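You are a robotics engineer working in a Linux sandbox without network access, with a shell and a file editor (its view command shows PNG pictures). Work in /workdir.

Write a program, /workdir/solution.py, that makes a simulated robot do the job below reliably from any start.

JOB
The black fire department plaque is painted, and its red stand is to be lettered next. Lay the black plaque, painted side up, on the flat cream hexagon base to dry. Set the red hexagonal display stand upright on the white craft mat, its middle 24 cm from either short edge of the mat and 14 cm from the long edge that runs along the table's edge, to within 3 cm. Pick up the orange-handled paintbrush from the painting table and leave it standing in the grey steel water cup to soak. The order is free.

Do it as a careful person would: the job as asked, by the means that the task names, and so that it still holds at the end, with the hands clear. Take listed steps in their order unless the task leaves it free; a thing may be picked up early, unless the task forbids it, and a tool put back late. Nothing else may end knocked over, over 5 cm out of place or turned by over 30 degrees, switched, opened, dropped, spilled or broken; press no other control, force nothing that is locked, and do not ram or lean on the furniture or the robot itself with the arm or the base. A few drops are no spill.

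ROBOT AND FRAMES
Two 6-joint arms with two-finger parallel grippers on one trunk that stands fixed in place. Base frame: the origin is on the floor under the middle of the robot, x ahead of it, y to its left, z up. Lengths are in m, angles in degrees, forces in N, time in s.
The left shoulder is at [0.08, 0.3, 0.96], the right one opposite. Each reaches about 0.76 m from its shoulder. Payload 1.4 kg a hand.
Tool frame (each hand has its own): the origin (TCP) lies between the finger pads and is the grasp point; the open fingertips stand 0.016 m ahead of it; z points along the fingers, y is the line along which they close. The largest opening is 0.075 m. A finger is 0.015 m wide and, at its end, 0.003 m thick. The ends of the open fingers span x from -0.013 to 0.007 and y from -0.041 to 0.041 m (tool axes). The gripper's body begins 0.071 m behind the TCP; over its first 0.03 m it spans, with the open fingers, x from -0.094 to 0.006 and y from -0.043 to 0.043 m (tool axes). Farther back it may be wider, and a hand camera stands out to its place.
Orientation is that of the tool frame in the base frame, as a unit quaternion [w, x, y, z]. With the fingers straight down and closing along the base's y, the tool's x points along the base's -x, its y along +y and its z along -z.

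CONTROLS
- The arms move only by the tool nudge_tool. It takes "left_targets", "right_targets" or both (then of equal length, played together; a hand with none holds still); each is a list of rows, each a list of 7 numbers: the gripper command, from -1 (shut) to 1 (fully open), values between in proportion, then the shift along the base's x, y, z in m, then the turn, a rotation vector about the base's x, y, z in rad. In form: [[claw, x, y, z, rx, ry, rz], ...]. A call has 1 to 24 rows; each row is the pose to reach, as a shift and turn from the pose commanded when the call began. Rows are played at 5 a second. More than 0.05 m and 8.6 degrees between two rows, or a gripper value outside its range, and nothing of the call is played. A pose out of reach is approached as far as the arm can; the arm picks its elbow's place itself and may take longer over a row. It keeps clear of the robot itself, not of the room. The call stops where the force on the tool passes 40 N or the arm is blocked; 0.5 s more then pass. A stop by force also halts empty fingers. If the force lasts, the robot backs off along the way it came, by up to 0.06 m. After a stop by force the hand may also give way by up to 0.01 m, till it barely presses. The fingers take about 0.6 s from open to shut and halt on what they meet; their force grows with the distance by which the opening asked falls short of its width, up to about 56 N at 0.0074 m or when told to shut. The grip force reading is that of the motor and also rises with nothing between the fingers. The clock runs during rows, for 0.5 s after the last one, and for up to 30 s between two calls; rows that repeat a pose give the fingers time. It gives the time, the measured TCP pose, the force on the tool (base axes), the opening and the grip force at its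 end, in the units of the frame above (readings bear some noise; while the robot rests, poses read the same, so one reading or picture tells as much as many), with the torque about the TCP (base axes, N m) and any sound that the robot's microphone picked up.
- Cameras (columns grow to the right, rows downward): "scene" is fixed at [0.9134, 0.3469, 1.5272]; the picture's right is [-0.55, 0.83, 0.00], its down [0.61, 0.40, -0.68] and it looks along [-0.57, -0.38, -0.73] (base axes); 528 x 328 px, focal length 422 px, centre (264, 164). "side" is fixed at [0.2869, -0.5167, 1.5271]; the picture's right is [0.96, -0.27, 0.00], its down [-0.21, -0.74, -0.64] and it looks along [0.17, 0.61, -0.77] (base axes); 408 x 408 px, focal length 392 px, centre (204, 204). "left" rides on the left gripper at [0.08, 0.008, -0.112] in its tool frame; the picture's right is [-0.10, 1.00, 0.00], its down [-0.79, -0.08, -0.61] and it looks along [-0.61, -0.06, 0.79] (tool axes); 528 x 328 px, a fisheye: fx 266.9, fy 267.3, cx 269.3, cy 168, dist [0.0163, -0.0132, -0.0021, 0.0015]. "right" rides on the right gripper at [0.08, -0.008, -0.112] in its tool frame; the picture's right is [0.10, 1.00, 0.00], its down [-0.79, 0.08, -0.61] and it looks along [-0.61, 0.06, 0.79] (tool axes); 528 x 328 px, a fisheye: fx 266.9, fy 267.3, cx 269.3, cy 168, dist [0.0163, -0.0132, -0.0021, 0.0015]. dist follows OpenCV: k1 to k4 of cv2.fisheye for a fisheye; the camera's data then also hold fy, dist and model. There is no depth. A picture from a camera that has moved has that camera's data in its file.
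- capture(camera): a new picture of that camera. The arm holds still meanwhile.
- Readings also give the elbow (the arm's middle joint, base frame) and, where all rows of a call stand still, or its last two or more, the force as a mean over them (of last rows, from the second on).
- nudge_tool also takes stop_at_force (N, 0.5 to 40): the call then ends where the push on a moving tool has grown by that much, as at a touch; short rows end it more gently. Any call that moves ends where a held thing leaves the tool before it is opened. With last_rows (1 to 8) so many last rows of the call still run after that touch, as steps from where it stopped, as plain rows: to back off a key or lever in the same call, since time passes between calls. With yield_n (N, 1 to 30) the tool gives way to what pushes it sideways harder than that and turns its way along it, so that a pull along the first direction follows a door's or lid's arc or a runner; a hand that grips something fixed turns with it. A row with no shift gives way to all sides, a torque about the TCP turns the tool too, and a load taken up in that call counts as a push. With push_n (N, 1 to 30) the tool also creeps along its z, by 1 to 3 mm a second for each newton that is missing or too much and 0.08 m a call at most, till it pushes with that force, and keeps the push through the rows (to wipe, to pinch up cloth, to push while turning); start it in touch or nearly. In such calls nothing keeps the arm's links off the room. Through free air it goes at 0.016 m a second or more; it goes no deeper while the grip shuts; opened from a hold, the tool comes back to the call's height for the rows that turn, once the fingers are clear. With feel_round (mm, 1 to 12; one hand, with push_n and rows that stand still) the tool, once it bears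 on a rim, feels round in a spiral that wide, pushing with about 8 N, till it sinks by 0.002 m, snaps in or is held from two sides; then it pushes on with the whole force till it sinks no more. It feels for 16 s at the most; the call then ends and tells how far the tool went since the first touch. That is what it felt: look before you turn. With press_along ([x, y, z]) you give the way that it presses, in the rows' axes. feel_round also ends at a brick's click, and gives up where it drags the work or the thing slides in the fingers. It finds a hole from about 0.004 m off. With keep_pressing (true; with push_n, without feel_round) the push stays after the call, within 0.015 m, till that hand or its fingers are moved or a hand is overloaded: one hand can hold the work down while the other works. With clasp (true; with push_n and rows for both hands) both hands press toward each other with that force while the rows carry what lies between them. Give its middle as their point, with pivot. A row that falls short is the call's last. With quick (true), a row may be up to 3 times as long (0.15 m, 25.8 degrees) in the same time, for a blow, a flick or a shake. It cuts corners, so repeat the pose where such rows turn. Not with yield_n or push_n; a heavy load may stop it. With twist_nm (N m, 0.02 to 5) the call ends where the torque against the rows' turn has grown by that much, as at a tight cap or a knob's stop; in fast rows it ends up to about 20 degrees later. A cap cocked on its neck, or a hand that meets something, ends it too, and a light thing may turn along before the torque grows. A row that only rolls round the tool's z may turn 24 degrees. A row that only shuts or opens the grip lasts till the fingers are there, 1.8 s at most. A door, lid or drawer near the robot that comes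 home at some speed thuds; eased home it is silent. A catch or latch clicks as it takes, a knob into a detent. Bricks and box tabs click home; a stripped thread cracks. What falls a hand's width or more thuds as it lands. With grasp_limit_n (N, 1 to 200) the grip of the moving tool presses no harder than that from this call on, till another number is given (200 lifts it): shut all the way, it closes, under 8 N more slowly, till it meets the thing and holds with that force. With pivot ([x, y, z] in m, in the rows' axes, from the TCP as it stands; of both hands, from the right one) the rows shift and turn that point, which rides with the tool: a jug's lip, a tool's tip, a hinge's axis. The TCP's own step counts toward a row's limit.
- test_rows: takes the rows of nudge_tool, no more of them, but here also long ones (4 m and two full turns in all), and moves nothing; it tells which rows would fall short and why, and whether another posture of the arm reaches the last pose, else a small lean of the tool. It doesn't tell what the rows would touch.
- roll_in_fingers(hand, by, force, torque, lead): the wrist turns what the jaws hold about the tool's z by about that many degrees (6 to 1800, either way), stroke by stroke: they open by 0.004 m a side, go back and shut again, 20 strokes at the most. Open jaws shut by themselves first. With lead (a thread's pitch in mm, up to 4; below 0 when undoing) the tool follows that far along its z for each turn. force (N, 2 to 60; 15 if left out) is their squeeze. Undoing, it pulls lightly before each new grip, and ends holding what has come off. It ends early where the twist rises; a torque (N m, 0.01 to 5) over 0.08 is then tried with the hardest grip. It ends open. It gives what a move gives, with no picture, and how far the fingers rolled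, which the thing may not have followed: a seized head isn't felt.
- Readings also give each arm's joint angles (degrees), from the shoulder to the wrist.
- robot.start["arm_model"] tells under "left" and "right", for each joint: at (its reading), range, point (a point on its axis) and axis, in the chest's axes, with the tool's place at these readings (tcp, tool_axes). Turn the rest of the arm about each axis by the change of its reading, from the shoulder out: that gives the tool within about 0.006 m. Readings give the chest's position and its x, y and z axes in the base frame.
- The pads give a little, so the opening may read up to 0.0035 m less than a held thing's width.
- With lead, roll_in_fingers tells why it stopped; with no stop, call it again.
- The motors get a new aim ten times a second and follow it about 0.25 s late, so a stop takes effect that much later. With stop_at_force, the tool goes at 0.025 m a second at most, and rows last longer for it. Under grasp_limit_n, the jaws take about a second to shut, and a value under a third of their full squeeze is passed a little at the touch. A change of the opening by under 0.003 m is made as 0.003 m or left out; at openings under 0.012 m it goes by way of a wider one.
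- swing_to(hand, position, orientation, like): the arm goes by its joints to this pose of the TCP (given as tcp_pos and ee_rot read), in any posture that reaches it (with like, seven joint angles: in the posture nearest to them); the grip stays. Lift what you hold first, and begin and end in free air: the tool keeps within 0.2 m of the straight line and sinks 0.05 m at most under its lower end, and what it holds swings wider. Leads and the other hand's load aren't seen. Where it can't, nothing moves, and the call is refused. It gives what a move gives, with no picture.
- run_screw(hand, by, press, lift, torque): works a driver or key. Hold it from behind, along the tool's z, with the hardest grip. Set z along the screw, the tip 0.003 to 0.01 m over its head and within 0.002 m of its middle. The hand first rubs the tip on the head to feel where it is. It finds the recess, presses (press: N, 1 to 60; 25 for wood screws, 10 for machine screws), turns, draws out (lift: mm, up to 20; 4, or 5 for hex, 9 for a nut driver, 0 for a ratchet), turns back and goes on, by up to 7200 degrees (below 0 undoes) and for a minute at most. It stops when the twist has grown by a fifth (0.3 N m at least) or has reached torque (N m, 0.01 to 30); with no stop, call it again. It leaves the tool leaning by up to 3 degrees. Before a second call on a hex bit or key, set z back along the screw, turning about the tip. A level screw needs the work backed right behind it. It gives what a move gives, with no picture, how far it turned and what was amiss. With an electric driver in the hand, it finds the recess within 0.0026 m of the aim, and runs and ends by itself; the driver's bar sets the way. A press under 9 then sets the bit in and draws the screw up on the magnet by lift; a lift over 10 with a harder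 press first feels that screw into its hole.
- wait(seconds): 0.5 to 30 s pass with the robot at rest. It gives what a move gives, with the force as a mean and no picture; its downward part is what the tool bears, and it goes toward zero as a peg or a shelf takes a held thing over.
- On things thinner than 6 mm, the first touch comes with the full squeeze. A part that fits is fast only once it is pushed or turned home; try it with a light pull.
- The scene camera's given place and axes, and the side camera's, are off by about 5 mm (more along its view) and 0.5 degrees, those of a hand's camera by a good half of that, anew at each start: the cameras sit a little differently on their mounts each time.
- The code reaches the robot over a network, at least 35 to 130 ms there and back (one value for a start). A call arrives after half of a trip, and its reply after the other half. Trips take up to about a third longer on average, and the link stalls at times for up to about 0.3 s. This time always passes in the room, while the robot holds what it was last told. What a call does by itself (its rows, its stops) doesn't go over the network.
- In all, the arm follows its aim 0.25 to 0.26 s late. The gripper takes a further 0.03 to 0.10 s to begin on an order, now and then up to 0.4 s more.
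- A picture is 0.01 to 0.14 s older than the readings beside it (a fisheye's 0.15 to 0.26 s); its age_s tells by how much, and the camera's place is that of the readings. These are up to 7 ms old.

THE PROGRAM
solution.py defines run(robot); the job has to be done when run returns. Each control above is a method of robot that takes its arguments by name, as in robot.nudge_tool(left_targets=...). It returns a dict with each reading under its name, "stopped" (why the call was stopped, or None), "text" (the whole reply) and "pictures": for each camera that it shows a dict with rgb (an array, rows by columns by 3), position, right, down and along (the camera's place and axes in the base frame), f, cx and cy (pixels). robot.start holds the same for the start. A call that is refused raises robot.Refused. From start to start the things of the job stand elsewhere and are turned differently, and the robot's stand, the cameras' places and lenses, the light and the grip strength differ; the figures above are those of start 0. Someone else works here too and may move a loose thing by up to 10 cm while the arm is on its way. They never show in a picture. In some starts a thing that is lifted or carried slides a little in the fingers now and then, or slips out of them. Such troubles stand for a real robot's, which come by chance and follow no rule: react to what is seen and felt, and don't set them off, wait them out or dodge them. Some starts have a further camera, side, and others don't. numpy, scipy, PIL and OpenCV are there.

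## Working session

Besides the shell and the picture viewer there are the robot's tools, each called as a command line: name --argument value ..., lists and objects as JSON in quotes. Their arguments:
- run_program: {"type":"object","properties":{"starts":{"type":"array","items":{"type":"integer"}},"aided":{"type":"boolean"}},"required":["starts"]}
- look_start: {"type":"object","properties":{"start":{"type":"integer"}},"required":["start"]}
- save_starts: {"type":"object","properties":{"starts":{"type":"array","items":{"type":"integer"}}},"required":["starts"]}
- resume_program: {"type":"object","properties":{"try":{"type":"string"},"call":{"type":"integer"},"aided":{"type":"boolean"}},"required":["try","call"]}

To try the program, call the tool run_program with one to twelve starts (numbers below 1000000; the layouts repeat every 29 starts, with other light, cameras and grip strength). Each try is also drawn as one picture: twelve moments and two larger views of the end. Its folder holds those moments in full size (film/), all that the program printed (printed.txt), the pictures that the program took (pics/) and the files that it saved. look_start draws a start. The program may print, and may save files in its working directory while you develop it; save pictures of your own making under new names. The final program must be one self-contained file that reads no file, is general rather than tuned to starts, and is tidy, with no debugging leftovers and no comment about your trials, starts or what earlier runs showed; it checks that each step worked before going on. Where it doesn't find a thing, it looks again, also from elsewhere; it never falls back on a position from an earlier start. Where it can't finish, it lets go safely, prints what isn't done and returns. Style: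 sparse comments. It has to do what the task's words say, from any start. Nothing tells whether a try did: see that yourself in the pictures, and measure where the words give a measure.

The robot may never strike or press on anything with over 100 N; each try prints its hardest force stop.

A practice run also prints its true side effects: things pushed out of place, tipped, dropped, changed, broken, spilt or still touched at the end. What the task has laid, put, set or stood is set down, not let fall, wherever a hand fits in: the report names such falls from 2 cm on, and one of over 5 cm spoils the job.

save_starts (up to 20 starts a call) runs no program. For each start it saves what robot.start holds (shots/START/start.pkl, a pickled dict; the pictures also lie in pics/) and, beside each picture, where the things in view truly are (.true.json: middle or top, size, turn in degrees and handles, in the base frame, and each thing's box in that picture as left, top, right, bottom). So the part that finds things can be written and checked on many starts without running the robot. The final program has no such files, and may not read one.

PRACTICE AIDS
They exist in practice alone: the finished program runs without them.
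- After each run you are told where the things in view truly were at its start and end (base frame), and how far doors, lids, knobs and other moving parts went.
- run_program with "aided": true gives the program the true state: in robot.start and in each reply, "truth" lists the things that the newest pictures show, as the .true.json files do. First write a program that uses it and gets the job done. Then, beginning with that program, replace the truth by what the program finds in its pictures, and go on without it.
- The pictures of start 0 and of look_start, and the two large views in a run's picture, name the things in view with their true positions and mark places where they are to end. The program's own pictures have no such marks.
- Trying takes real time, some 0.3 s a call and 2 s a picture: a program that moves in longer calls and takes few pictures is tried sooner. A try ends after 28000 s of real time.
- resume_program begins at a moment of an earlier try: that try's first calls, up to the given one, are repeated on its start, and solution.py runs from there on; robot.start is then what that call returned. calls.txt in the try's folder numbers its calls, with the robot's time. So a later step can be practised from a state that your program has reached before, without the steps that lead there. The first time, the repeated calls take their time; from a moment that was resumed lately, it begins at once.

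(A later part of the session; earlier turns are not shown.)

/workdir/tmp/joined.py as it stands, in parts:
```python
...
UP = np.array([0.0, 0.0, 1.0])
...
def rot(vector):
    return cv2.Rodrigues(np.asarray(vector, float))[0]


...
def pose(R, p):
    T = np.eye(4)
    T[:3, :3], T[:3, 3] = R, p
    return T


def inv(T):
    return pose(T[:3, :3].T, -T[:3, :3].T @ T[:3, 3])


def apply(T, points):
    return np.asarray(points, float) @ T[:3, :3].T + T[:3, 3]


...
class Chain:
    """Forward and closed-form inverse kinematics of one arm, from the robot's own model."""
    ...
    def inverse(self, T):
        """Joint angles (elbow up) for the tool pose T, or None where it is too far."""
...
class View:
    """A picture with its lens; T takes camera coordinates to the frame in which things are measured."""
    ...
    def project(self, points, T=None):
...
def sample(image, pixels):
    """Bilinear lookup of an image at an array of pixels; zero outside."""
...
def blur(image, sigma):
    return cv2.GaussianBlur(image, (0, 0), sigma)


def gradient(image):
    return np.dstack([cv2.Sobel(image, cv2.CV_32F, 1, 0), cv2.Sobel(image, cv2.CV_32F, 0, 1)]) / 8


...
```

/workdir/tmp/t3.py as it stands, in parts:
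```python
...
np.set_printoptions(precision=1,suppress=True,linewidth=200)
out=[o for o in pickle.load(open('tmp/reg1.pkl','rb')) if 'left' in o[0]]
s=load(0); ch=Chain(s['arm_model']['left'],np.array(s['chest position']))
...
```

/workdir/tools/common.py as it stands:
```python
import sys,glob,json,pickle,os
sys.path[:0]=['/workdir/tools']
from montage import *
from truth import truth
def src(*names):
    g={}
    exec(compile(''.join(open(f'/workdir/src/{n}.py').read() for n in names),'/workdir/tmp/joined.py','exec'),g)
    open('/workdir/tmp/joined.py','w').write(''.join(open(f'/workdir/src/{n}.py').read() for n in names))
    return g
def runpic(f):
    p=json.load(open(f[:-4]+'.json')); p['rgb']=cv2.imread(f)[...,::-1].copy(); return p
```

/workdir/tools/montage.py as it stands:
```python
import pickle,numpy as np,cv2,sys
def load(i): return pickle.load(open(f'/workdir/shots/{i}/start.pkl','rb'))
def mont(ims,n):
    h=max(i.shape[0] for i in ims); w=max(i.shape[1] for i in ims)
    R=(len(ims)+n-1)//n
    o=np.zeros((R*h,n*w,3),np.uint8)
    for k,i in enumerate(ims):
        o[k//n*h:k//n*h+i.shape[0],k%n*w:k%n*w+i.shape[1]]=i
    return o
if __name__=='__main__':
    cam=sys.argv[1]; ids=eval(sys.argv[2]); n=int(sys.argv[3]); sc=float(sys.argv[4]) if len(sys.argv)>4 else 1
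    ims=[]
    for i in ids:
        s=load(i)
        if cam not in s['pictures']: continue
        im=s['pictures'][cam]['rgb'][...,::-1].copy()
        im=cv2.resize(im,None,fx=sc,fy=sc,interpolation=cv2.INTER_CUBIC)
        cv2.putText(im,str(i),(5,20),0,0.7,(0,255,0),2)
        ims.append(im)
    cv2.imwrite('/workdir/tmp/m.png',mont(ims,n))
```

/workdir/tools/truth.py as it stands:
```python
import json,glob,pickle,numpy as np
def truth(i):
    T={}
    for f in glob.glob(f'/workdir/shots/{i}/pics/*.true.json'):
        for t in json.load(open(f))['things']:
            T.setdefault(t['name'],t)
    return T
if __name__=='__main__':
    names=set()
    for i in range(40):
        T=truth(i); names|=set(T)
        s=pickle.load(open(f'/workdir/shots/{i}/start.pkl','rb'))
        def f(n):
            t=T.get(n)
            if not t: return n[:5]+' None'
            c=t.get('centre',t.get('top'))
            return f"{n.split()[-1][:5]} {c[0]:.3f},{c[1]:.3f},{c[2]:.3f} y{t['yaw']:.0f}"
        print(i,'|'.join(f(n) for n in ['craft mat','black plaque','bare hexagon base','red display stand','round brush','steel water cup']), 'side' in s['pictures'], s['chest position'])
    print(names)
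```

run_program --starts '[0]'

```text
start 0: the program ran to its end; ended at 118 s after 95 calls; force stops 0; side effects: none; picture: runs/004_start0/film.png
truly, at the start (base frame, m): black plaque middle [0.379, 0.163, 0.764], turned -155.0 degrees; bare hexagon base middle [0.523, 0.198, 0.769], turned -45.0 degrees; red display stand middle [0.43, 0.329, 0.799], turned -36.0 degrees; craft mat top [0.375, 0.163, 0.762], turned -45.0 degrees; round brush middle [0.502, 0.072, 0.766], turned 51.0 degrees; steel water cup middle [0.657, -0.101, 0.805], turned -142.0 degrees; crumpled paper towel middle [0.318, 0.397, 0.772], its own corners [[0.335, 0.375, 0.77], [0.342, 0.408, 0.769], [0.3, 0.417, 0.764], [0.295, 0.387, 0.769]], 57% lying open; paint palette middle [0.28, 0.28, 0.767], turned -24.0 degrees; nozzle cap middle [0.58, 0.309, 0.891], turned -100.0 degrees; bottle cap middle [0.551, 0.387, 0.831], turned -129.0 degrees; monkey bust middle [0.462, 0.45, 0.806], turned -45.0 degrees; bottle cap middle [0.576, 0.268, 0.824], turned -133.0 degrees; used paper towel middle [0.364, 0.461, 0.772], its own corners [[0.397, 0.453, 0.767], [0.369, 0.492, 0.773], [0.339, 0.479, 0.763], [0.353, 0.433, 0.766]], 71% lying open; water squeeze bottle middle [0.58, 0.309, 0.819], turned -100.0 degrees; thinner bottle middle [0.551, 0.387, 0.794], turned -129.0 degrees; black bottle cap middle [0.427, 0.466, 0.766], turned -45.0 degrees
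truly, at the end (base frame, m): black plaque middle [0.379, 0.163, 0.764], turned -155.0 degrees; bare hexagon base middle [0.523, 0.198, 0.769], turned -45.0 degrees; red display stand middle [0.43, 0.329, 0.799], turned -36.0 degrees; craft mat top [0.375, 0.163, 0.762], turned -45.0 degrees; round brush middle [0.502, 0.072, 0.766], turned 51.0 degrees; steel water cup middle [0.657, -0.101, 0.805], turned -142.0 degrees; rinse cup middle [0.586, 0.035, 0.786], turned 105.0 degrees; tape scrap middle [0.495, -0.131, 0.762], its own corners [[0.483, -0.149, 0.76], [0.516, -0.126, 0.762], [0.507, -0.113, 0.762], [0.474, -0.136, 0.76]], 100% lying open; paint palette middle [0.28, 0.28, 0.767], turned -24.0 degrees; pot lid middle [0.609, -0.019, 0.82], turned -135.0 degrees; gesso pot middle [0.609, -0.019, 0.791], turned -135.0 degrees; bottle cap middle [0.576, 0.268, 0.824], turned -133.0 degrees; bottle cap middle [0.624, 0.209, 0.824], turned -65.0 degrees; yellow paint bottle middle [0.576, 0.268, 0.79], turned -133.0 degrees; white paint bottle middle [0.624, 0.209, 0.79], turned -65.0 degrees; bottle cap middle [0.625, 0.247, 0.824], turned -73.0 degrees
[-0.5, -0.1, 1.8] []
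goto [0.37  0.07  0.768] err [ 1.5 -2.2  8.3] [-0.7 -0.5 -0.1] None [-1.7, 2.1, 3.3] []
goto [0.37  0.07  0.765] err [ 1.5 -2.2 11.1] [-0.7 -0.5 -0.1] None [-1.5, 1.4, 5.5] []
goto [0.37  0.07  0.762] err [ 1.5 -2.2 14. ] [-0.7 -0.5 -0.1] None [-1.7, 1.4, 7.3] []
goto [0.37 0.07 0.81] err [-3.6  2.  -3.5] [ 0.3  0.8 -0. ] None [-0.6, 0.2, -1.6] []
goto [0.37 0.07 0.76] err [ 0.7 -1.8 40.9] [-0.4  0.  -0.1] stopped in row 1 (left hand): the force on the tool changed by as much as was asked; the commanded pose now lies on the row's line, as far along as the tool got [1.7, -0.6, -2.3] []
time_s: 112.8
left_tcp_pos: [0.3707, 0.0682, 0.8009]
left_ee_rot: [0.085, 0.258, 0.962, -0.026]
left_contact_force: [1.7, -0.6, -2.3]
left_wrist_torque: [-0.04, -0.01, 0.0]
left_opening: 0.0751
left_gripper_force: 0.1
left_joint angles: [36.3, 35.2, 0.0, 99.7, 34.9, 90.8, 6.2]
left_elbow: [0.1988, 0.198, 1.176]
right_tcp_pos: [0.3014, -0.3013, 0.9681]
right_ee_rot: [-0.002, 0.001, 1.0, -0.003]
right_contact_force: [-0.7, -0.4, 0.0]
right_wrist_torque: [0.0, -0.02, 0.01]
right_opening: 0.0
right_gripper_force: 41.0
right_joint angles: [0.0, 3.1, 0.0, 104.1, 72.9, 90.4, 0.1]
right_elbow: [0.0941, -0.3001, 1.2242]
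left joints allow a turn about the tool's z of: [130.0, -110.0]
chest position: [0.0, -0.0, 0.96]
chest axes: [[1.0, 0.0, 0.0], [0.0, 1.0, 0.0], [0.0, 0.0, 1.0]]
stopped in row 1 (left hand): the force on the tool changed by as much as was asked; the commanded pose now lies on the row's line, as far along as the tool got
[0.3707, 0.0698, 0.8009] [-0.9, 0.2, 0.3]
[0.3679, 0.0709, 0.8275] [0.1, 1.0, -2.1]
time_s: 116.2
left_tcp_pos: [0.3666, 0.071, 0.8282]
left_ee_rot: [0.077, 0.26, 0.962, -0.019]
left_contact_force: [-1.0, 0.5, -1.7]
left_mean force: [-1.11, 1.31, -1.89]
left_wrist_torque: [-0.1, -0.02, -0.02]
left_opening: 0.0
left_gripper_force: 39.5
left_joint angles: [36.5, 32.4, 0.0, 97.3, 41.2, 91.2, 6.3]
left_elbow: [0.19, 0.204, 1.183]
right_tcp_pos: [0.3014, -0.3014, 0.9681]
right_ee_rot: [-0.002, 0.001, 1.0, -0.003]
right_contact_force: [-0.5, 0.6, -1.1]
right_mean force: [-0.01, -0.03, 0.15]
right_wrist_torque: [-0.02, 0.01, 0.02]
right_opening: 0.0
right_gripper_force: 40.9
right_joint angles: [0.0, 3.1, 0.0, 104.1, 72.9, 90.4, 0.1]
right_elbow: [0.0941, -0.3001, 1.2242]
left joints allow a turn about the tool's z of: [130.0, -110.0]
chest position: [0.0, -0.0, 0.96]
chest axes: [[1.0, 0.0, 0.0], [0.0, 1.0, 0.0], [0.0, 0.0, 1.0]]
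0.0381
```

```bash
cd /workdir && ls runs/004_start0; sed -n 1,15p runs/004_start0/printed.txt; sed -n 43,56p runs/004_start0/printed.txt | cut -c1-120; cat > tmp/t4.py <<'E'
import sys,time; sys.path.insert(0,'tools')
from common import *
globals().update(src('kin','cam','mat'))
np.set_printoptions(precision=2,suppress=True,linewidth=200)
Ll,Rl,s=pickle.load(open('runs/004_start0/log2.pkl','rb'))
ch=Chain(s['arm_model']['left'],np.array(s['chest position']))
qp=ch.q0; qcp=ch.q0
for c,T,f in Ll[:40]:
    qc,q=ch.inverse(c),ch.inverse(T)
    print('dcmd',np.degrees(qc-qcp).round(1),'moved',np.degrees(q-qp).round(1),'err',np.degrees(q-qc)); qp=q;qcp=qc
fs=sorted(glob.glob('runs/004_start0/pics/*.png'))[4:]
print(fs)
cv2.imwrite('tmp/m.png',mont([cv2.resize(cv2.convertScaleAbs(cv2.imread(f),alpha=1.5),None,fx=1.5,fy=1.5,interpolation=cv2.INTER_CUBIC) for f in fs[:5]+fs[6:7]+fs[8:]],2))
E
python3 tmp/t4.py
```

```text
calls.txt
film
film.png
log2.pkl
pics
printed.txt
solution.py
0 0 [ 0.9 -0.1  1.1] [ 0.  -0.1  0. ]
0 1 [-0.4  0.5 -1.6] [ 0.2  0.1 -0.1]
0 2 [-0.7  0.1 -1.6] [ 0.2  0.1 -0.1]
1 0 [ 0.9 -0.2 -0.9] [0.  0.3 0. ]
1 1 [ 1.1 -0.4  4.9] [-0.3 -0.5  0.1]
1 2 [0.4 0.8 2. ] [-0.1 -0.5  0.1]
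2 0 [-0.4  0.7 -0.7] [ 0.1  0.1 -0.1]
2 1 [-0.2  0.8 -0.6] [ 0.1  0.1 -0.1]
2 2 [ 1.3 -0.2  1.5] [-0.1 -0.1 -0.1]
3 0 [0.5 0.6 0. ] [ 0.  -0.1  0.4]
3 1 [0.5 0.3 0.2] [-0.1 -0.1  0.5]
3 2 [-0.1 -0.7 -0.6] [ 0.1 -0.1  0.1]
4 0 [-0.7  0.1 -0.1] [-0.1  0.2 -0.2]
4 1 [-0.4  0.1 -0.1] [-0.   0.   0.2]
4 2 [-0.2 -0.1  0.3] [-0.2 -0.1  0.2]
goto [0.37 0.07 0.85] err [ 0.3 -0.3 -1.8] [ 0.2  0.9 -0.4] None [4.9, -2.4, -0.7] []
goto [0.37 0.07 0.81] err [ 0.9 -1.5  6.4] [-0.5 -0.3 -0. ] None [1.4, -0.1, 1.4] []
goto [0.37 0.07 0.8 ] err [ 0.9 -1.   6.8] [-0.5 -0.3 -0. ] None [0.4, -0.8, 1.7] []
goto [0.37 0.07 0.79] err [-0.3  0.   6.3] [-0.5 -0.2 -0.1] None [-0.8, 1.1, 1.4] []
goto [0.37  0.07  0.785] err [ 0.1 -1.   7.3] [-0.5 -0.4 -0. ] None [0.4, -0.1, 2.1] []
goto [0.37 0.07 0.78] err [ 0.8 -1.4  6.2] [-0.5 -0.3 -0. ] None [0.6, 0.7, 1.4] []
goto [0.37  0.07  0.777] err [ 0.7 -1.1  5.9] [-0.5 -0.4 -0. ] None [0.1, -1.0, 1.0] []
goto [0.37  0.07  0.774] err [ 0.8 -1.2  5.9] [-0.5 -0.4 -0. ] None [0.9, -0.6, 2.3] []
goto [0.37  0.07  0.771] err [ 1.4 -1.6  6. ] [-0.7 -0.5 -0.1] None [-0.5, -0.1, 1.8] []
goto [0.37  0.07  0.768] err [ 1.5 -2.2  8.3] [-0.7 -0.5 -0.1] None [-1.7, 2.1, 3.3] []
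goto [0.37  0.07  0.765] err [ 1.5 -2.2 11.1] [-0.7 -0.5 -0.1] None [-1.5, 1.4, 5.5] []
goto [0.37  0.07  0.762] err [ 1.5 -2.2 14. ] [-0.7 -0.5 -0.1] None [-1.7, 1.4, 7.3] []
goto [0.37 0.07 0.81] err [-3.6  2.  -3.5] [ 0.3  0.8 -0. ] None [-0.6, 0.2, -1.6] []
goto [0.37 0.07 0.76] err [ 0.7 -1.8 40.9] [-0.4  0.  -0.1] stopped in row 1 (left hand): the force on the tool changed 
dcmd [ 2.8 -5.8 -9.6 14.6 -0.5  3.4] moved [ 2.9 -5.3 -9.2 14.7 -0.1  3.1] err [ 0.07  0.48  0.42  0.04  0.41 -0.27]
dcmd [  7.  -15.9  10.1  -4.2 -44.1 -79. ] moved [  6.6 -16.1   9.6  -4.  -44.3 -78.7] err [-0.34  0.19 -0.03  0.21  0.23  0.01]
dcmd [13.9  8.6 -1.5 -6.2 48.2 99.5] moved [14.2  7.8 -1.3 -6.3 47.6 99.2] err [-0.07 -0.62  0.21  0.18 -0.31 -0.29]
dcmd [  1.9  11.6   7.6 -26.  -18.2 -64.1] moved [  1.8  11.7   6.8 -25.7 -17.4 -63.4] err [-0.19 -0.52 -0.57  0.5   0.5   0.39]
dcmd [ 0.2  0.5  0.5 -0.5 -0.5 -0.4] moved [ 0.2  0.6  0.2 -0.3 -0.4 -0.4] err [-0.21 -0.5  -0.87  0.75  0.55  0.37]
dcmd [ 0.  -0.   0.3 -0.3 -0.1  0. ] moved [ 0.   0.1  0.5 -0.3  0.  -0.1] err [-0.21 -0.37 -0.72  0.67  0.64  0.24]
dcmd [-0.  -0.1 -0.1  0.1 -0.1  0.1] moved [ 0.1 -0.   0.  -0.   0.   0.1] err [-0.13 -0.25 -0.55  0.57  0.74  0.17]
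dcmd [-5.1 -4.2 -4.   0.2 17.  45.6] moved [-4.7 -3.3 -2.9 -0.9 16.1 45.3] err [ 0.26  0.67  0.6  -0.54 -0.15 -0.13]
dcmd [-0.3 -0.6 -0.6  0.5  0.2  0.1] moved [-0.3 -0.2 -1.1  0.9  0.1  0.1] err [ 0.21  1.1   0.13 -0.23 -0.24 -0.14]
dcmd [ 0.1 -0.5  0.5 -0.3  0.1  0. ] moved [-0.  -0.9  0.1 -0.  -0.   0.1] err [ 0.15  0.64 -0.24  0.04 -0.34 -0.06]
dcmd [ 0.1  0.5  0.4 -0.3  0.1 -0.1] moved [-0.  -0.1  0.7 -0.6  0.2 -0.1] err [ 0.07  0.13  0.11 -0.31 -0.25 -0.05]
dcmd [  8.1  10.4 -17.3  15.3 -14.3 -41. ] moved [  8.    9.5 -17.   15.4 -13.7 -40.4] err [-0.04 -0.68  0.43 -0.14  0.33  0.54]
dcmd [ 0.   0.7 -0.4  0.1 -0.3 -0.5] moved [ 0.   0.7 -0.3  0.1 -0.3 -0.7] err [-0.06 -0.7   0.62 -0.15  0.37  0.4 ]
dcmd [ 0.   0.  -0.2  0.  -0.   0.1] moved [-0.   0.  -0.1  0.  -0.  -0. ] err [-0.12 -0.69  0.72 -0.11  0.4   0.23]
dcmd [ 0.1 -0.  -0.1 -0.  -0.   0.2] moved [-0.   0.2 -0.7  0.3 -0.1  0. ] err [-0.2  -0.5   0.11  0.25  0.3   0.08]
dcmd [ -7.8 -20.6  32.2  -8.6   7.9  18. ] moved [ -7.6 -19.6  31.5  -8.3   7.3  17.2] err [-0.06  0.57 -0.53  0.57 -0.33 -0.8 ]
dcmd [ 0.1 -0.6  0.5 -0.6  0.3  0.8] moved [-0.  -0.6  0.6 -0.7  0.5  1. ] err [-0.16  0.54 -0.49  0.45 -0.19 -0.56]
dcmd [ 0.1  0.  -0.   0.1 -0.1 -0.2] moved [-0.   0.  -0.1  0.  -0.1  0.1] err [-0.28  0.51 -0.5   0.37 -0.15 -0.21]
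dcmd [ 0.1  0.   0.   0.1 -0.  -0.3] moved [ 0.3  0.   0.2 -0.2  0.1 -0.1] err [-0.1   0.49 -0.33  0.1   0.02  0.04]
dcmd [14.9  3.  -5.3  0.4 13.  48. ] moved [14.9  2.2 -4.6  0.3 12.9 47.7] err [-0.13 -0.37  0.28 -0.08 -0.11 -0.3 ]
dcmd [ 0.1  0.4 -0.3  0.1  0.1  0.3] moved [ 0.1  0.3 -0.2  0.1 -0.1  0.1] err [-0.16 -0.44  0.39 -0.07 -0.32 -0.46]
dcmd [ 0.   0.1 -0.1 -0.   0.2  0.2] moved [ 0.   0.  -0.  -0.   0.2  0.4] err [-0.15 -0.48  0.47 -0.06 -0.33 -0.27]
dcmd [-0.   0.  -0.1 -0.   0.  -0.2] moved [-0.  -0.1  0.  -0.1 -0.  -0. ] err [-0.16 -0.63  0.61 -0.16 -0.37 -0.1 ]
dcmd [-19.1  -4.4   1.1   0.8  -4.3 -15. ] moved [-19.2  -3.6   0.7   0.3  -3.7 -15.1] err [-0.21  0.23  0.2  -0.66  0.24 -0.21]
dcmd [ 0.2 -0.2 -0.2  0.7 -0.2  0.2] moved [ 0.2 -0.  -0.   0.9 -0.1  0.2] err [-0.23  0.43  0.37 -0.43  0.42 -0.17]
dcmd [ 0.  -0.2 -0.2 -0.2 -0.2 -0. ] moved [ 0.1 -0.  -0.2  0.2 -0.2  0.1] err [-0.16  0.59  0.3   0.01  0.41 -0.02]
dcmd [-0.1 -0.2  0.1 -0.4  0.  -0.1] moved [ 0.1 -0.2 -0.  -0.   0.2 -0.1] err [ 0.04  0.59  0.21  0.45  0.58 -0.01]
dcmd [  8.   18.6 -12.2  -1.9   2.7  11.6] moved [  8.1  17.2 -11.8  -1.9   1.7  11.7] err [ 0.18 -0.8   0.65  0.44 -0.43  0.07]
dcmd [-0.2  0.8 -0.7 -0.4  0.4 -0.1] moved [-0.1  0.8 -0.6 -0.3  0.5  0.1] err [ 0.22 -0.8   0.7   0.53 -0.4   0.27]
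dcmd [-0.  -0.  -0.  -0.1 -0.  -0.2] moved [-0.   0.  -0.  -0.1  0.  -0.1] err [ 0.21 -0.78  0.68  0.55 -0.33  0.42]
dcmd [ 0.  -0.   0.  -0.  -0.1 -0.1] moved [-0.  0. -0.  0. -0. -0.] err [ 0.19 -0.73  0.64  0.58 -0.26  0.56]
dcmd [ 0.6 -9.9  2.7 13.4  1.7 22.2] moved [ 0.4 -8.6  1.9 12.5  1.7 21.4] err [ 0.02  0.54 -0.17 -0.34 -0.27 -0.27]
dcmd [-0.  -0.5  0.2  0.3  0.3  0.3] moved [-0.  -0.7  0.2  0.1  0.   0.2] err [ 0.01  0.36 -0.12 -0.57 -0.5  -0.37]
dcmd [ 0.   0.2 -0.   0.2  0.2  0.1] moved [-0.1 -0.   0.3  0.5  0.5  0.3] err [-0.05  0.13  0.25 -0.31 -0.28 -0.14]
dcmd [ 0.1  0.2 -0.4 -0.3 -0.2 -0.2] moved [ 0.1 -0.1  0.  -0.  -0.1 -0.1] err [-0.06 -0.16  0.64 -0.06 -0.17  0.01]
dcmd [  1.5   7.8  -6.1  -6.3 -11.4 -57.3] moved [  1.3   6.9  -5.9  -6.1 -10.7 -57.2] err [-0.32 -1.04  0.86  0.19  0.53  0.09]
dcmd [ 0.3  1.1 -0.9 -0.2 -0.5 -0.1] moved [ 0.5  1.4 -1.6  0.2 -0.4 -0.1] err [-0.18 -0.7   0.19  0.55  0.62  0.07]
dcmd [-0.1 -0.4  0.7 -0.4 -0.1  0. ] moved [-0.1 -0.1  0.2 -0.5 -0.  -0. ] err [-0.1  -0.49 -0.29  0.4   0.66  0.  ]
dcmd [-0.1 -0.2  0.5  0.2 -0.   0.1] moved [-0.  -0.   0.7 -0.1 -0.5 -0.1] err [-0.02 -0.3  -0.08  0.19  0.24 -0.14]
dcmd [ -2.9   1.9  -3.6  -3.6 -10.2 -26.4] moved [ -2.6   1.6  -3.1  -3.5  -9.7 -26. ] err [ 0.21 -0.56  0.39  0.35  0.7   0.25]
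['runs/004_start0/pics/006_left.png', 'runs/004_start0/pics/008_left.png', 'runs/004_start0/pics/012_left.png', 'runs/004_start0/pics/016_left.png', 'runs/004_start0/pics/017_right.png', 'runs/004_start0/pics/090_left.png', 'runs/004_start0/pics/104_left.png', 'runs/004_start0/pics/107_left.png', 'runs/004_start0/pics/112_left.png', 'runs/004_start0/pics/114_left.png']
```

View /workdir/tmp/m.png

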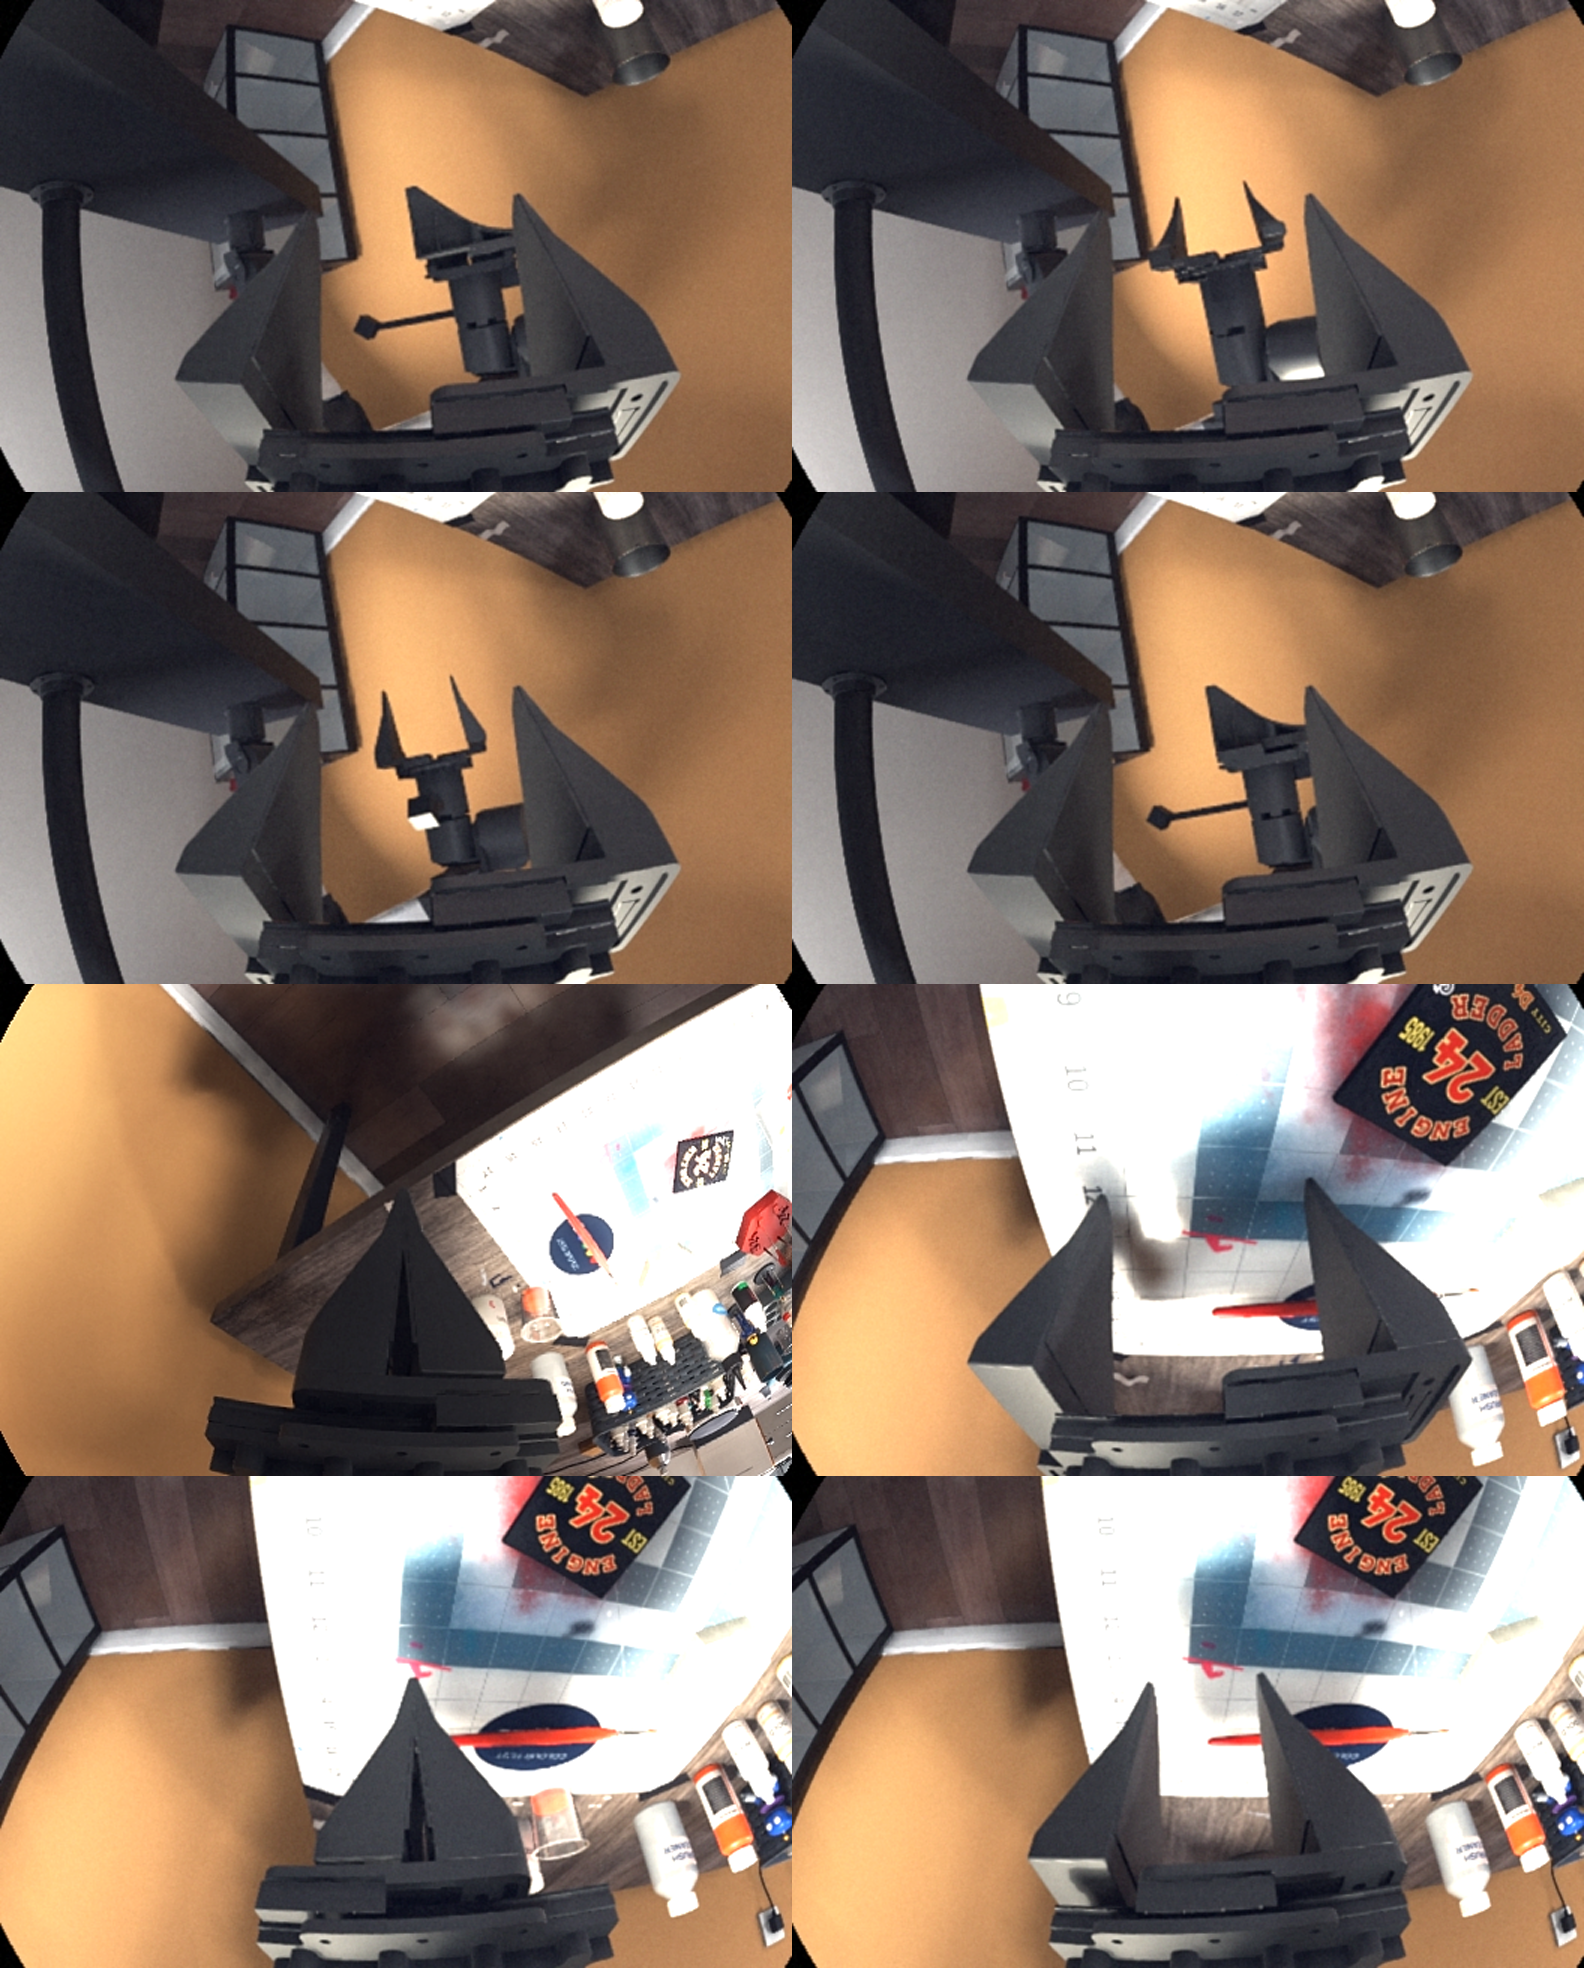

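```bash
cd /workdir && cat > tmp/t5.py <<'E'
import sys,time; sys.path.insert(0,'tools')
from common import *
globals().update(src('kin','cam','mat'))
out={f[-12:-9]:(f,T) for f,T,_ in pickle.load(open('tmp/reg1.pkl','rb'))}
t=truth(0)['craft mat']
M=pose(rot(UP*np.radians(t['yaw'])),t['top'])@pose(np.eye(3),[0.002,0.0195,0])
S=inv(M)@pose(rot(UP*np.radians(-36)),[0.43,0.329,0.762])
def panel(k,plane,val):
    f,T=out[k]; v=View(runpic(f)); v.T=inv(S)@T
    a=np.arange(-0.06,0.06,0.0003)
    if plane=='z': A,B=np.meshgrid(a,-a); P=np.dstack([A,B,0*A+val])
    if plane=='x': A,B=np.meshgrid(a,0.04-a); P=np.dstack([0*A+val,A,B])
    if plane=='y': A,B=np.meshgrid(a,0.04-a); P=np.dstack([A,0*A+val,B])
    px=v.project(P).astype(np.float32); im=cv2.remap(v.rgb,px[...,0],px[...,1],cv2.INTER_CUBIC)[...,::-1]
    im=(255*(im/255.)**0.7).astype(np.uint8).copy()
    for i in range(0,400,1):
        if round(a[i]*1e4)%100 in (0,1,99):
            for j in range(400):
                if round(a[j]*1e4)%100 in (0,1,99): cv2.circle(im,(i,j),3 if abs(a[i])<1e-3 and abs(a[j])<1e-3 else 1,(0,255,0),-1)
    cv2.putText(im,f'{k} {plane}={val}',(5,20),0,0.6,(255,255,0),2); return im
cv2.imwrite('tmp/m.png',mont([panel('034','z',0.012),panel('032','z',0.012),panel('030','z',0.012),panel('041','z',0.012),
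 panel('037','x',-0.014),panel('039','x',-0.014),panel('016','x',0.014),panel('023','x',0.014),
 panel('027','y',0.0),panel('025','y',0.0),panel('030','y',0.0),panel('037','x',0.014)],4))
E
python3 tmp/t5.py
```

```text
(no output)
```

View /workdir/tmp/m.png

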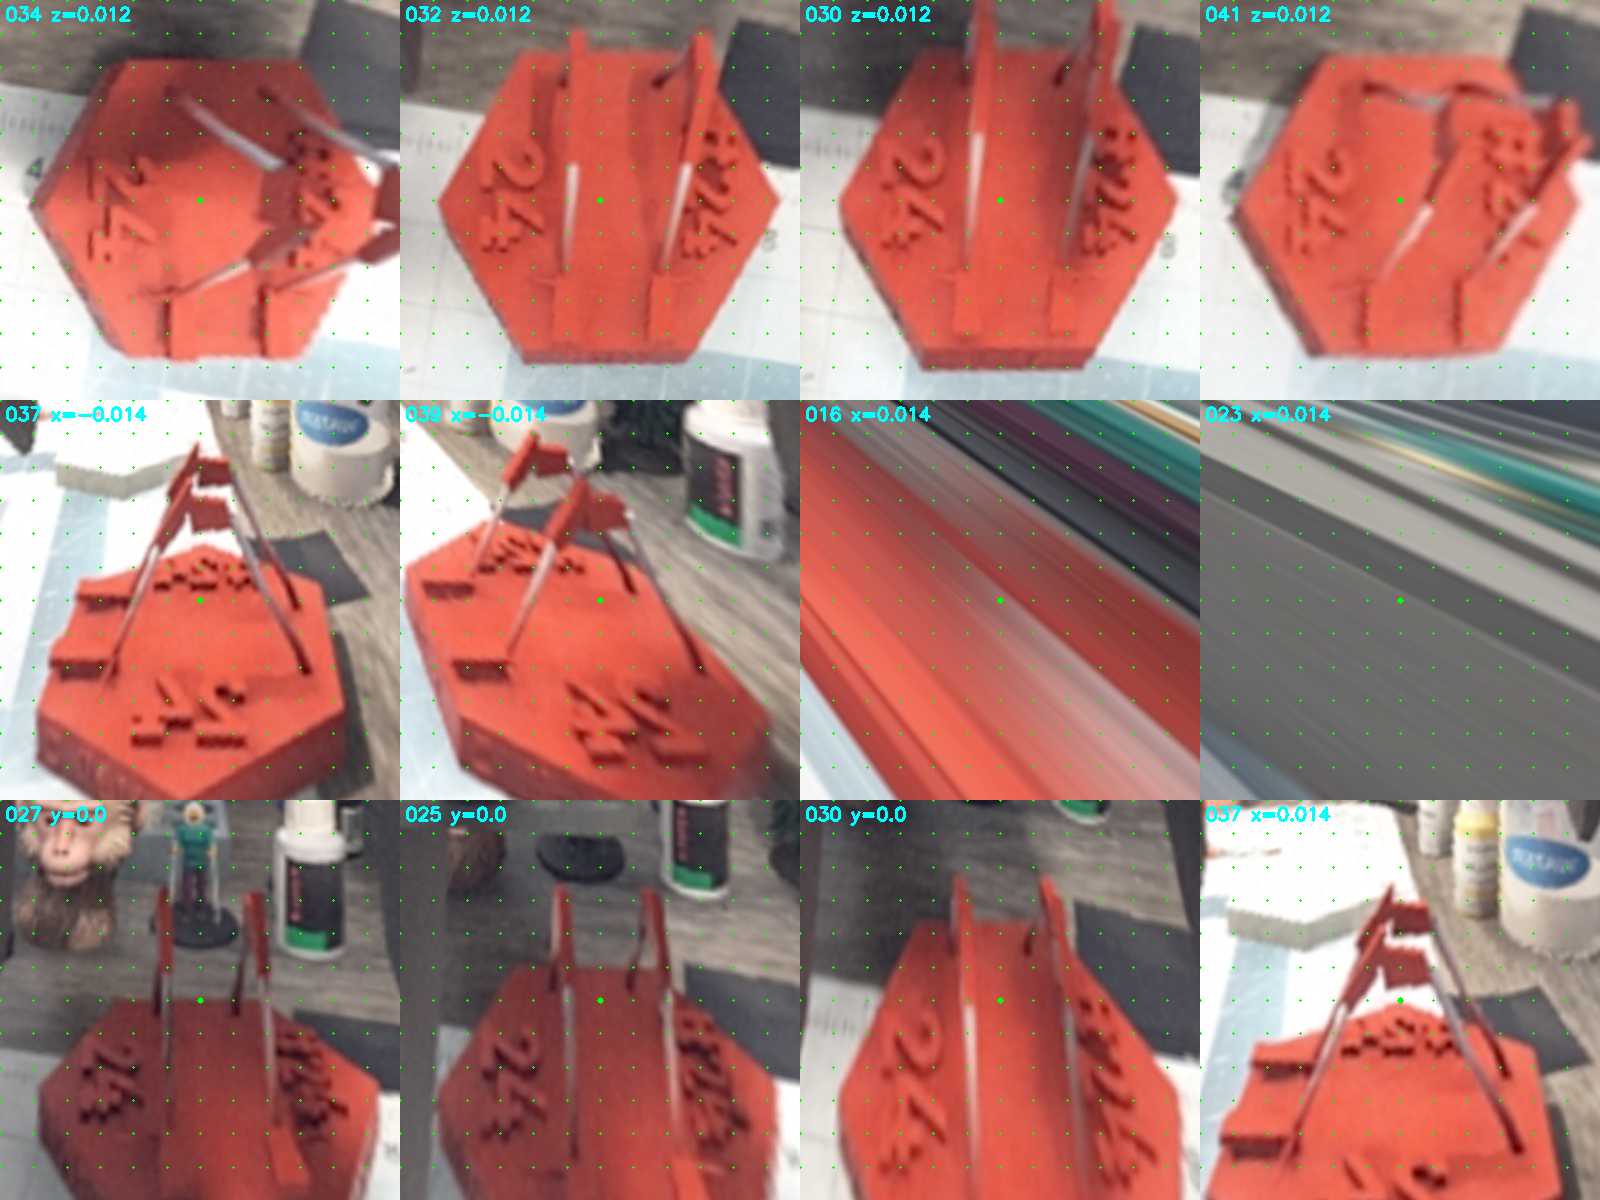

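```bash
cd /workdir && cat > tmp/t6.py <<'E'
import sys; sys.path.insert(0,'tools')
from common import *
globals().update(src('kin','cam'))
def med(P,frame,ids):
    st=[]
    for i in ids:
        s=load(i); t=truth(i)['craft mat']
        M=pose(rot(UP*np.radians(t['yaw'])),t['top'])@pose(np.eye(3),[0.002,0.0195,0]) if frame=='mat' else np.eye(4)
        for cam in ['scene','side']:
            v=View(s['pictures'][cam]); px=v.project(apply(M,P)).astype(np.float32)
            im=cv2.remap(v.rgb,px[...,0],px[...,1],cv2.INTER_LINEAR).astype(np.float32)
            ok=(px[...,0]>0)&(px[...,1]>0)&(px[...,0]<v.size[0]-1)&(px[...,1]<v.size[1]-1)
            im[~ok]=np.nan; st.append(im)
    m=np.nan_to_num(np.nanmedian(st,0))[...,::-1]; return (255*(m/255)**0.5).astype(np.uint8).copy()
ims=[]
for z in [0.0,0.1,0.2]:
    U,V=np.meshgrid(np.arange(0.1,1.0,0.003),np.arange(0.45,-0.45,-0.003)); im=med(np.dstack([U,V,0*U+z]) ,'mat',range(29)) if z==0 else med(np.dstack([U,V-0.6,0*U-0.762+z-0.1]),'mat',range(29))
    for u in np.arange(0.2,1,0.1): cv2.putText(im,f'{u:.1f}',(int((u-0.1)/0.003)-8,12),0,0.35,(0,255,0)); im[14:24,int((u-0.1)/0.003)]=(0,255,0)
    ims.append(im[:300,:300])
for z in [0.82,0.85,0.88]:
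    X,Y=np.meshgrid(np.arange(-0.2,0.3,0.0033),np.arange(0.5,-0.49,-0.0033)); im=med(np.dstack([X,Y,0*X+z]),'base',range(29))
    for u in np.arange(-0.1,0.3,0.1): cv2.putText(im,f'{u:.1f}',(int((u+0.2)/0.0033)-8,12),0,0.35,(0,255,0)); im[14:,int((u+0.2)/0.0033)][::6]=(0,255,0)
    ims.append(im[:300,:300])
cv2.imwrite('tmp/m.png',cv2.resize(mont(ims,3),None,fx=1.5,fy=1.5))
E
python3 tmp/t6.py 2>&1 | grep -v -i -e Warn -e nanmed
```

```text
(no output)
```

View /workdir/tmp/m.png

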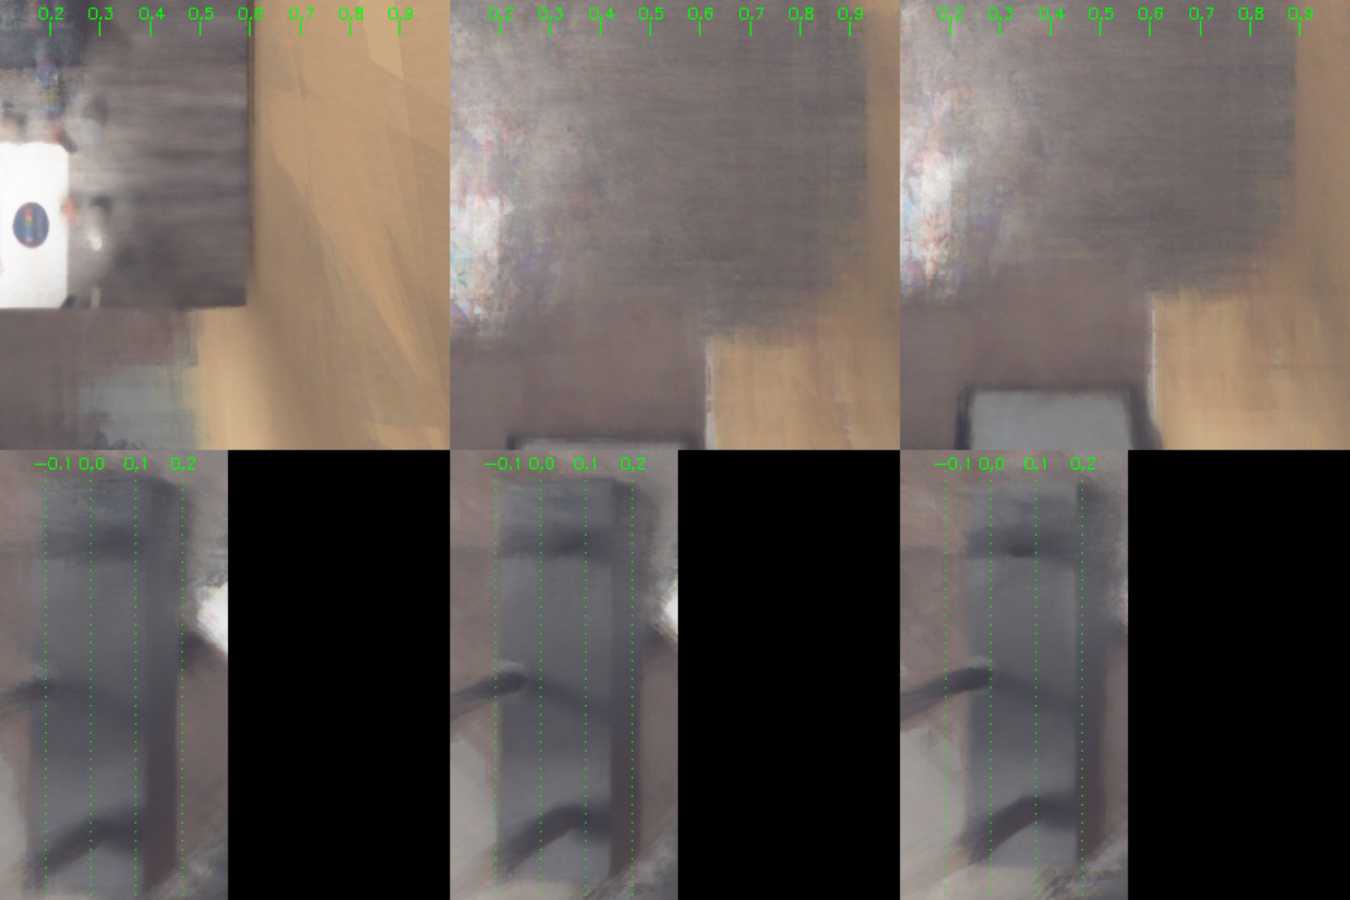

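```bash
cd /workdir && cat > tmp/t6.py <<'E'
import sys; sys.path.insert(0,'tools')
from common import *
globals().update(src('kin','cam','mat'))
xs=np.arange(0.05,0.3,0.001); zs=np.arange(0.95,0.7,-0.001); acc=0
X,Z=np.meshgrid(xs,zs)
for i in range(40):
    s=load(i)
    for cam in ['scene','side']:
        v=View(s['pictures'][cam]); L=blur(np.log(v.rgb.mean(2).astype(np.float32)+10),0.7); g=gradient(L); a=0
        for y in np.arange(-0.22,0.0,0.02):
            P=np.dstack([X,0*X+y,Z]); p=v.project(P); t=v.project(P+[0,0.001,0])-p; t/=np.linalg.norm(t,axis=-1,keepdims=True); G=sample(g,p)
            a=a+G[...,0]*t[...,1]-G[...,1]*t[...,0]
        a=np.abs(a); acc=acc+a/(a+0.3)
im=cv2.resize((255*(acc-acc.min())/np.ptp(acc)).astype(np.uint8),None,fx=2,fy=2)
from scipy.ndimage import maximum_filter
for j,i in zip(*np.where((acc==maximum_filter(acc,25))&(acc>acc.mean()+acc.std()))): print(round(xs[i],3),round(zs[j],3),acc[j,i])
E
python3 tmp/t6.py
```

```text
0.054 0.947 26.092712978423926
0.26 0.942 29.070277321154688
0.289 0.914 27.75832284250841
0.268 0.893 29.80183028206475
0.195 0.89 38.964689661562474
0.16 0.858 41.07784587587138
0.176 0.809 47.24127612800239
0.16 0.794 47.5515675148689
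0.297 0.77 32.01124284331293
0.273 0.745 31.408447386976167
0.079 0.724 29.64573332903604
0.051 0.712 26.943496476935998
0.199 0.703 27.296885923844254
0.299 0.703 40.744233346958396
```

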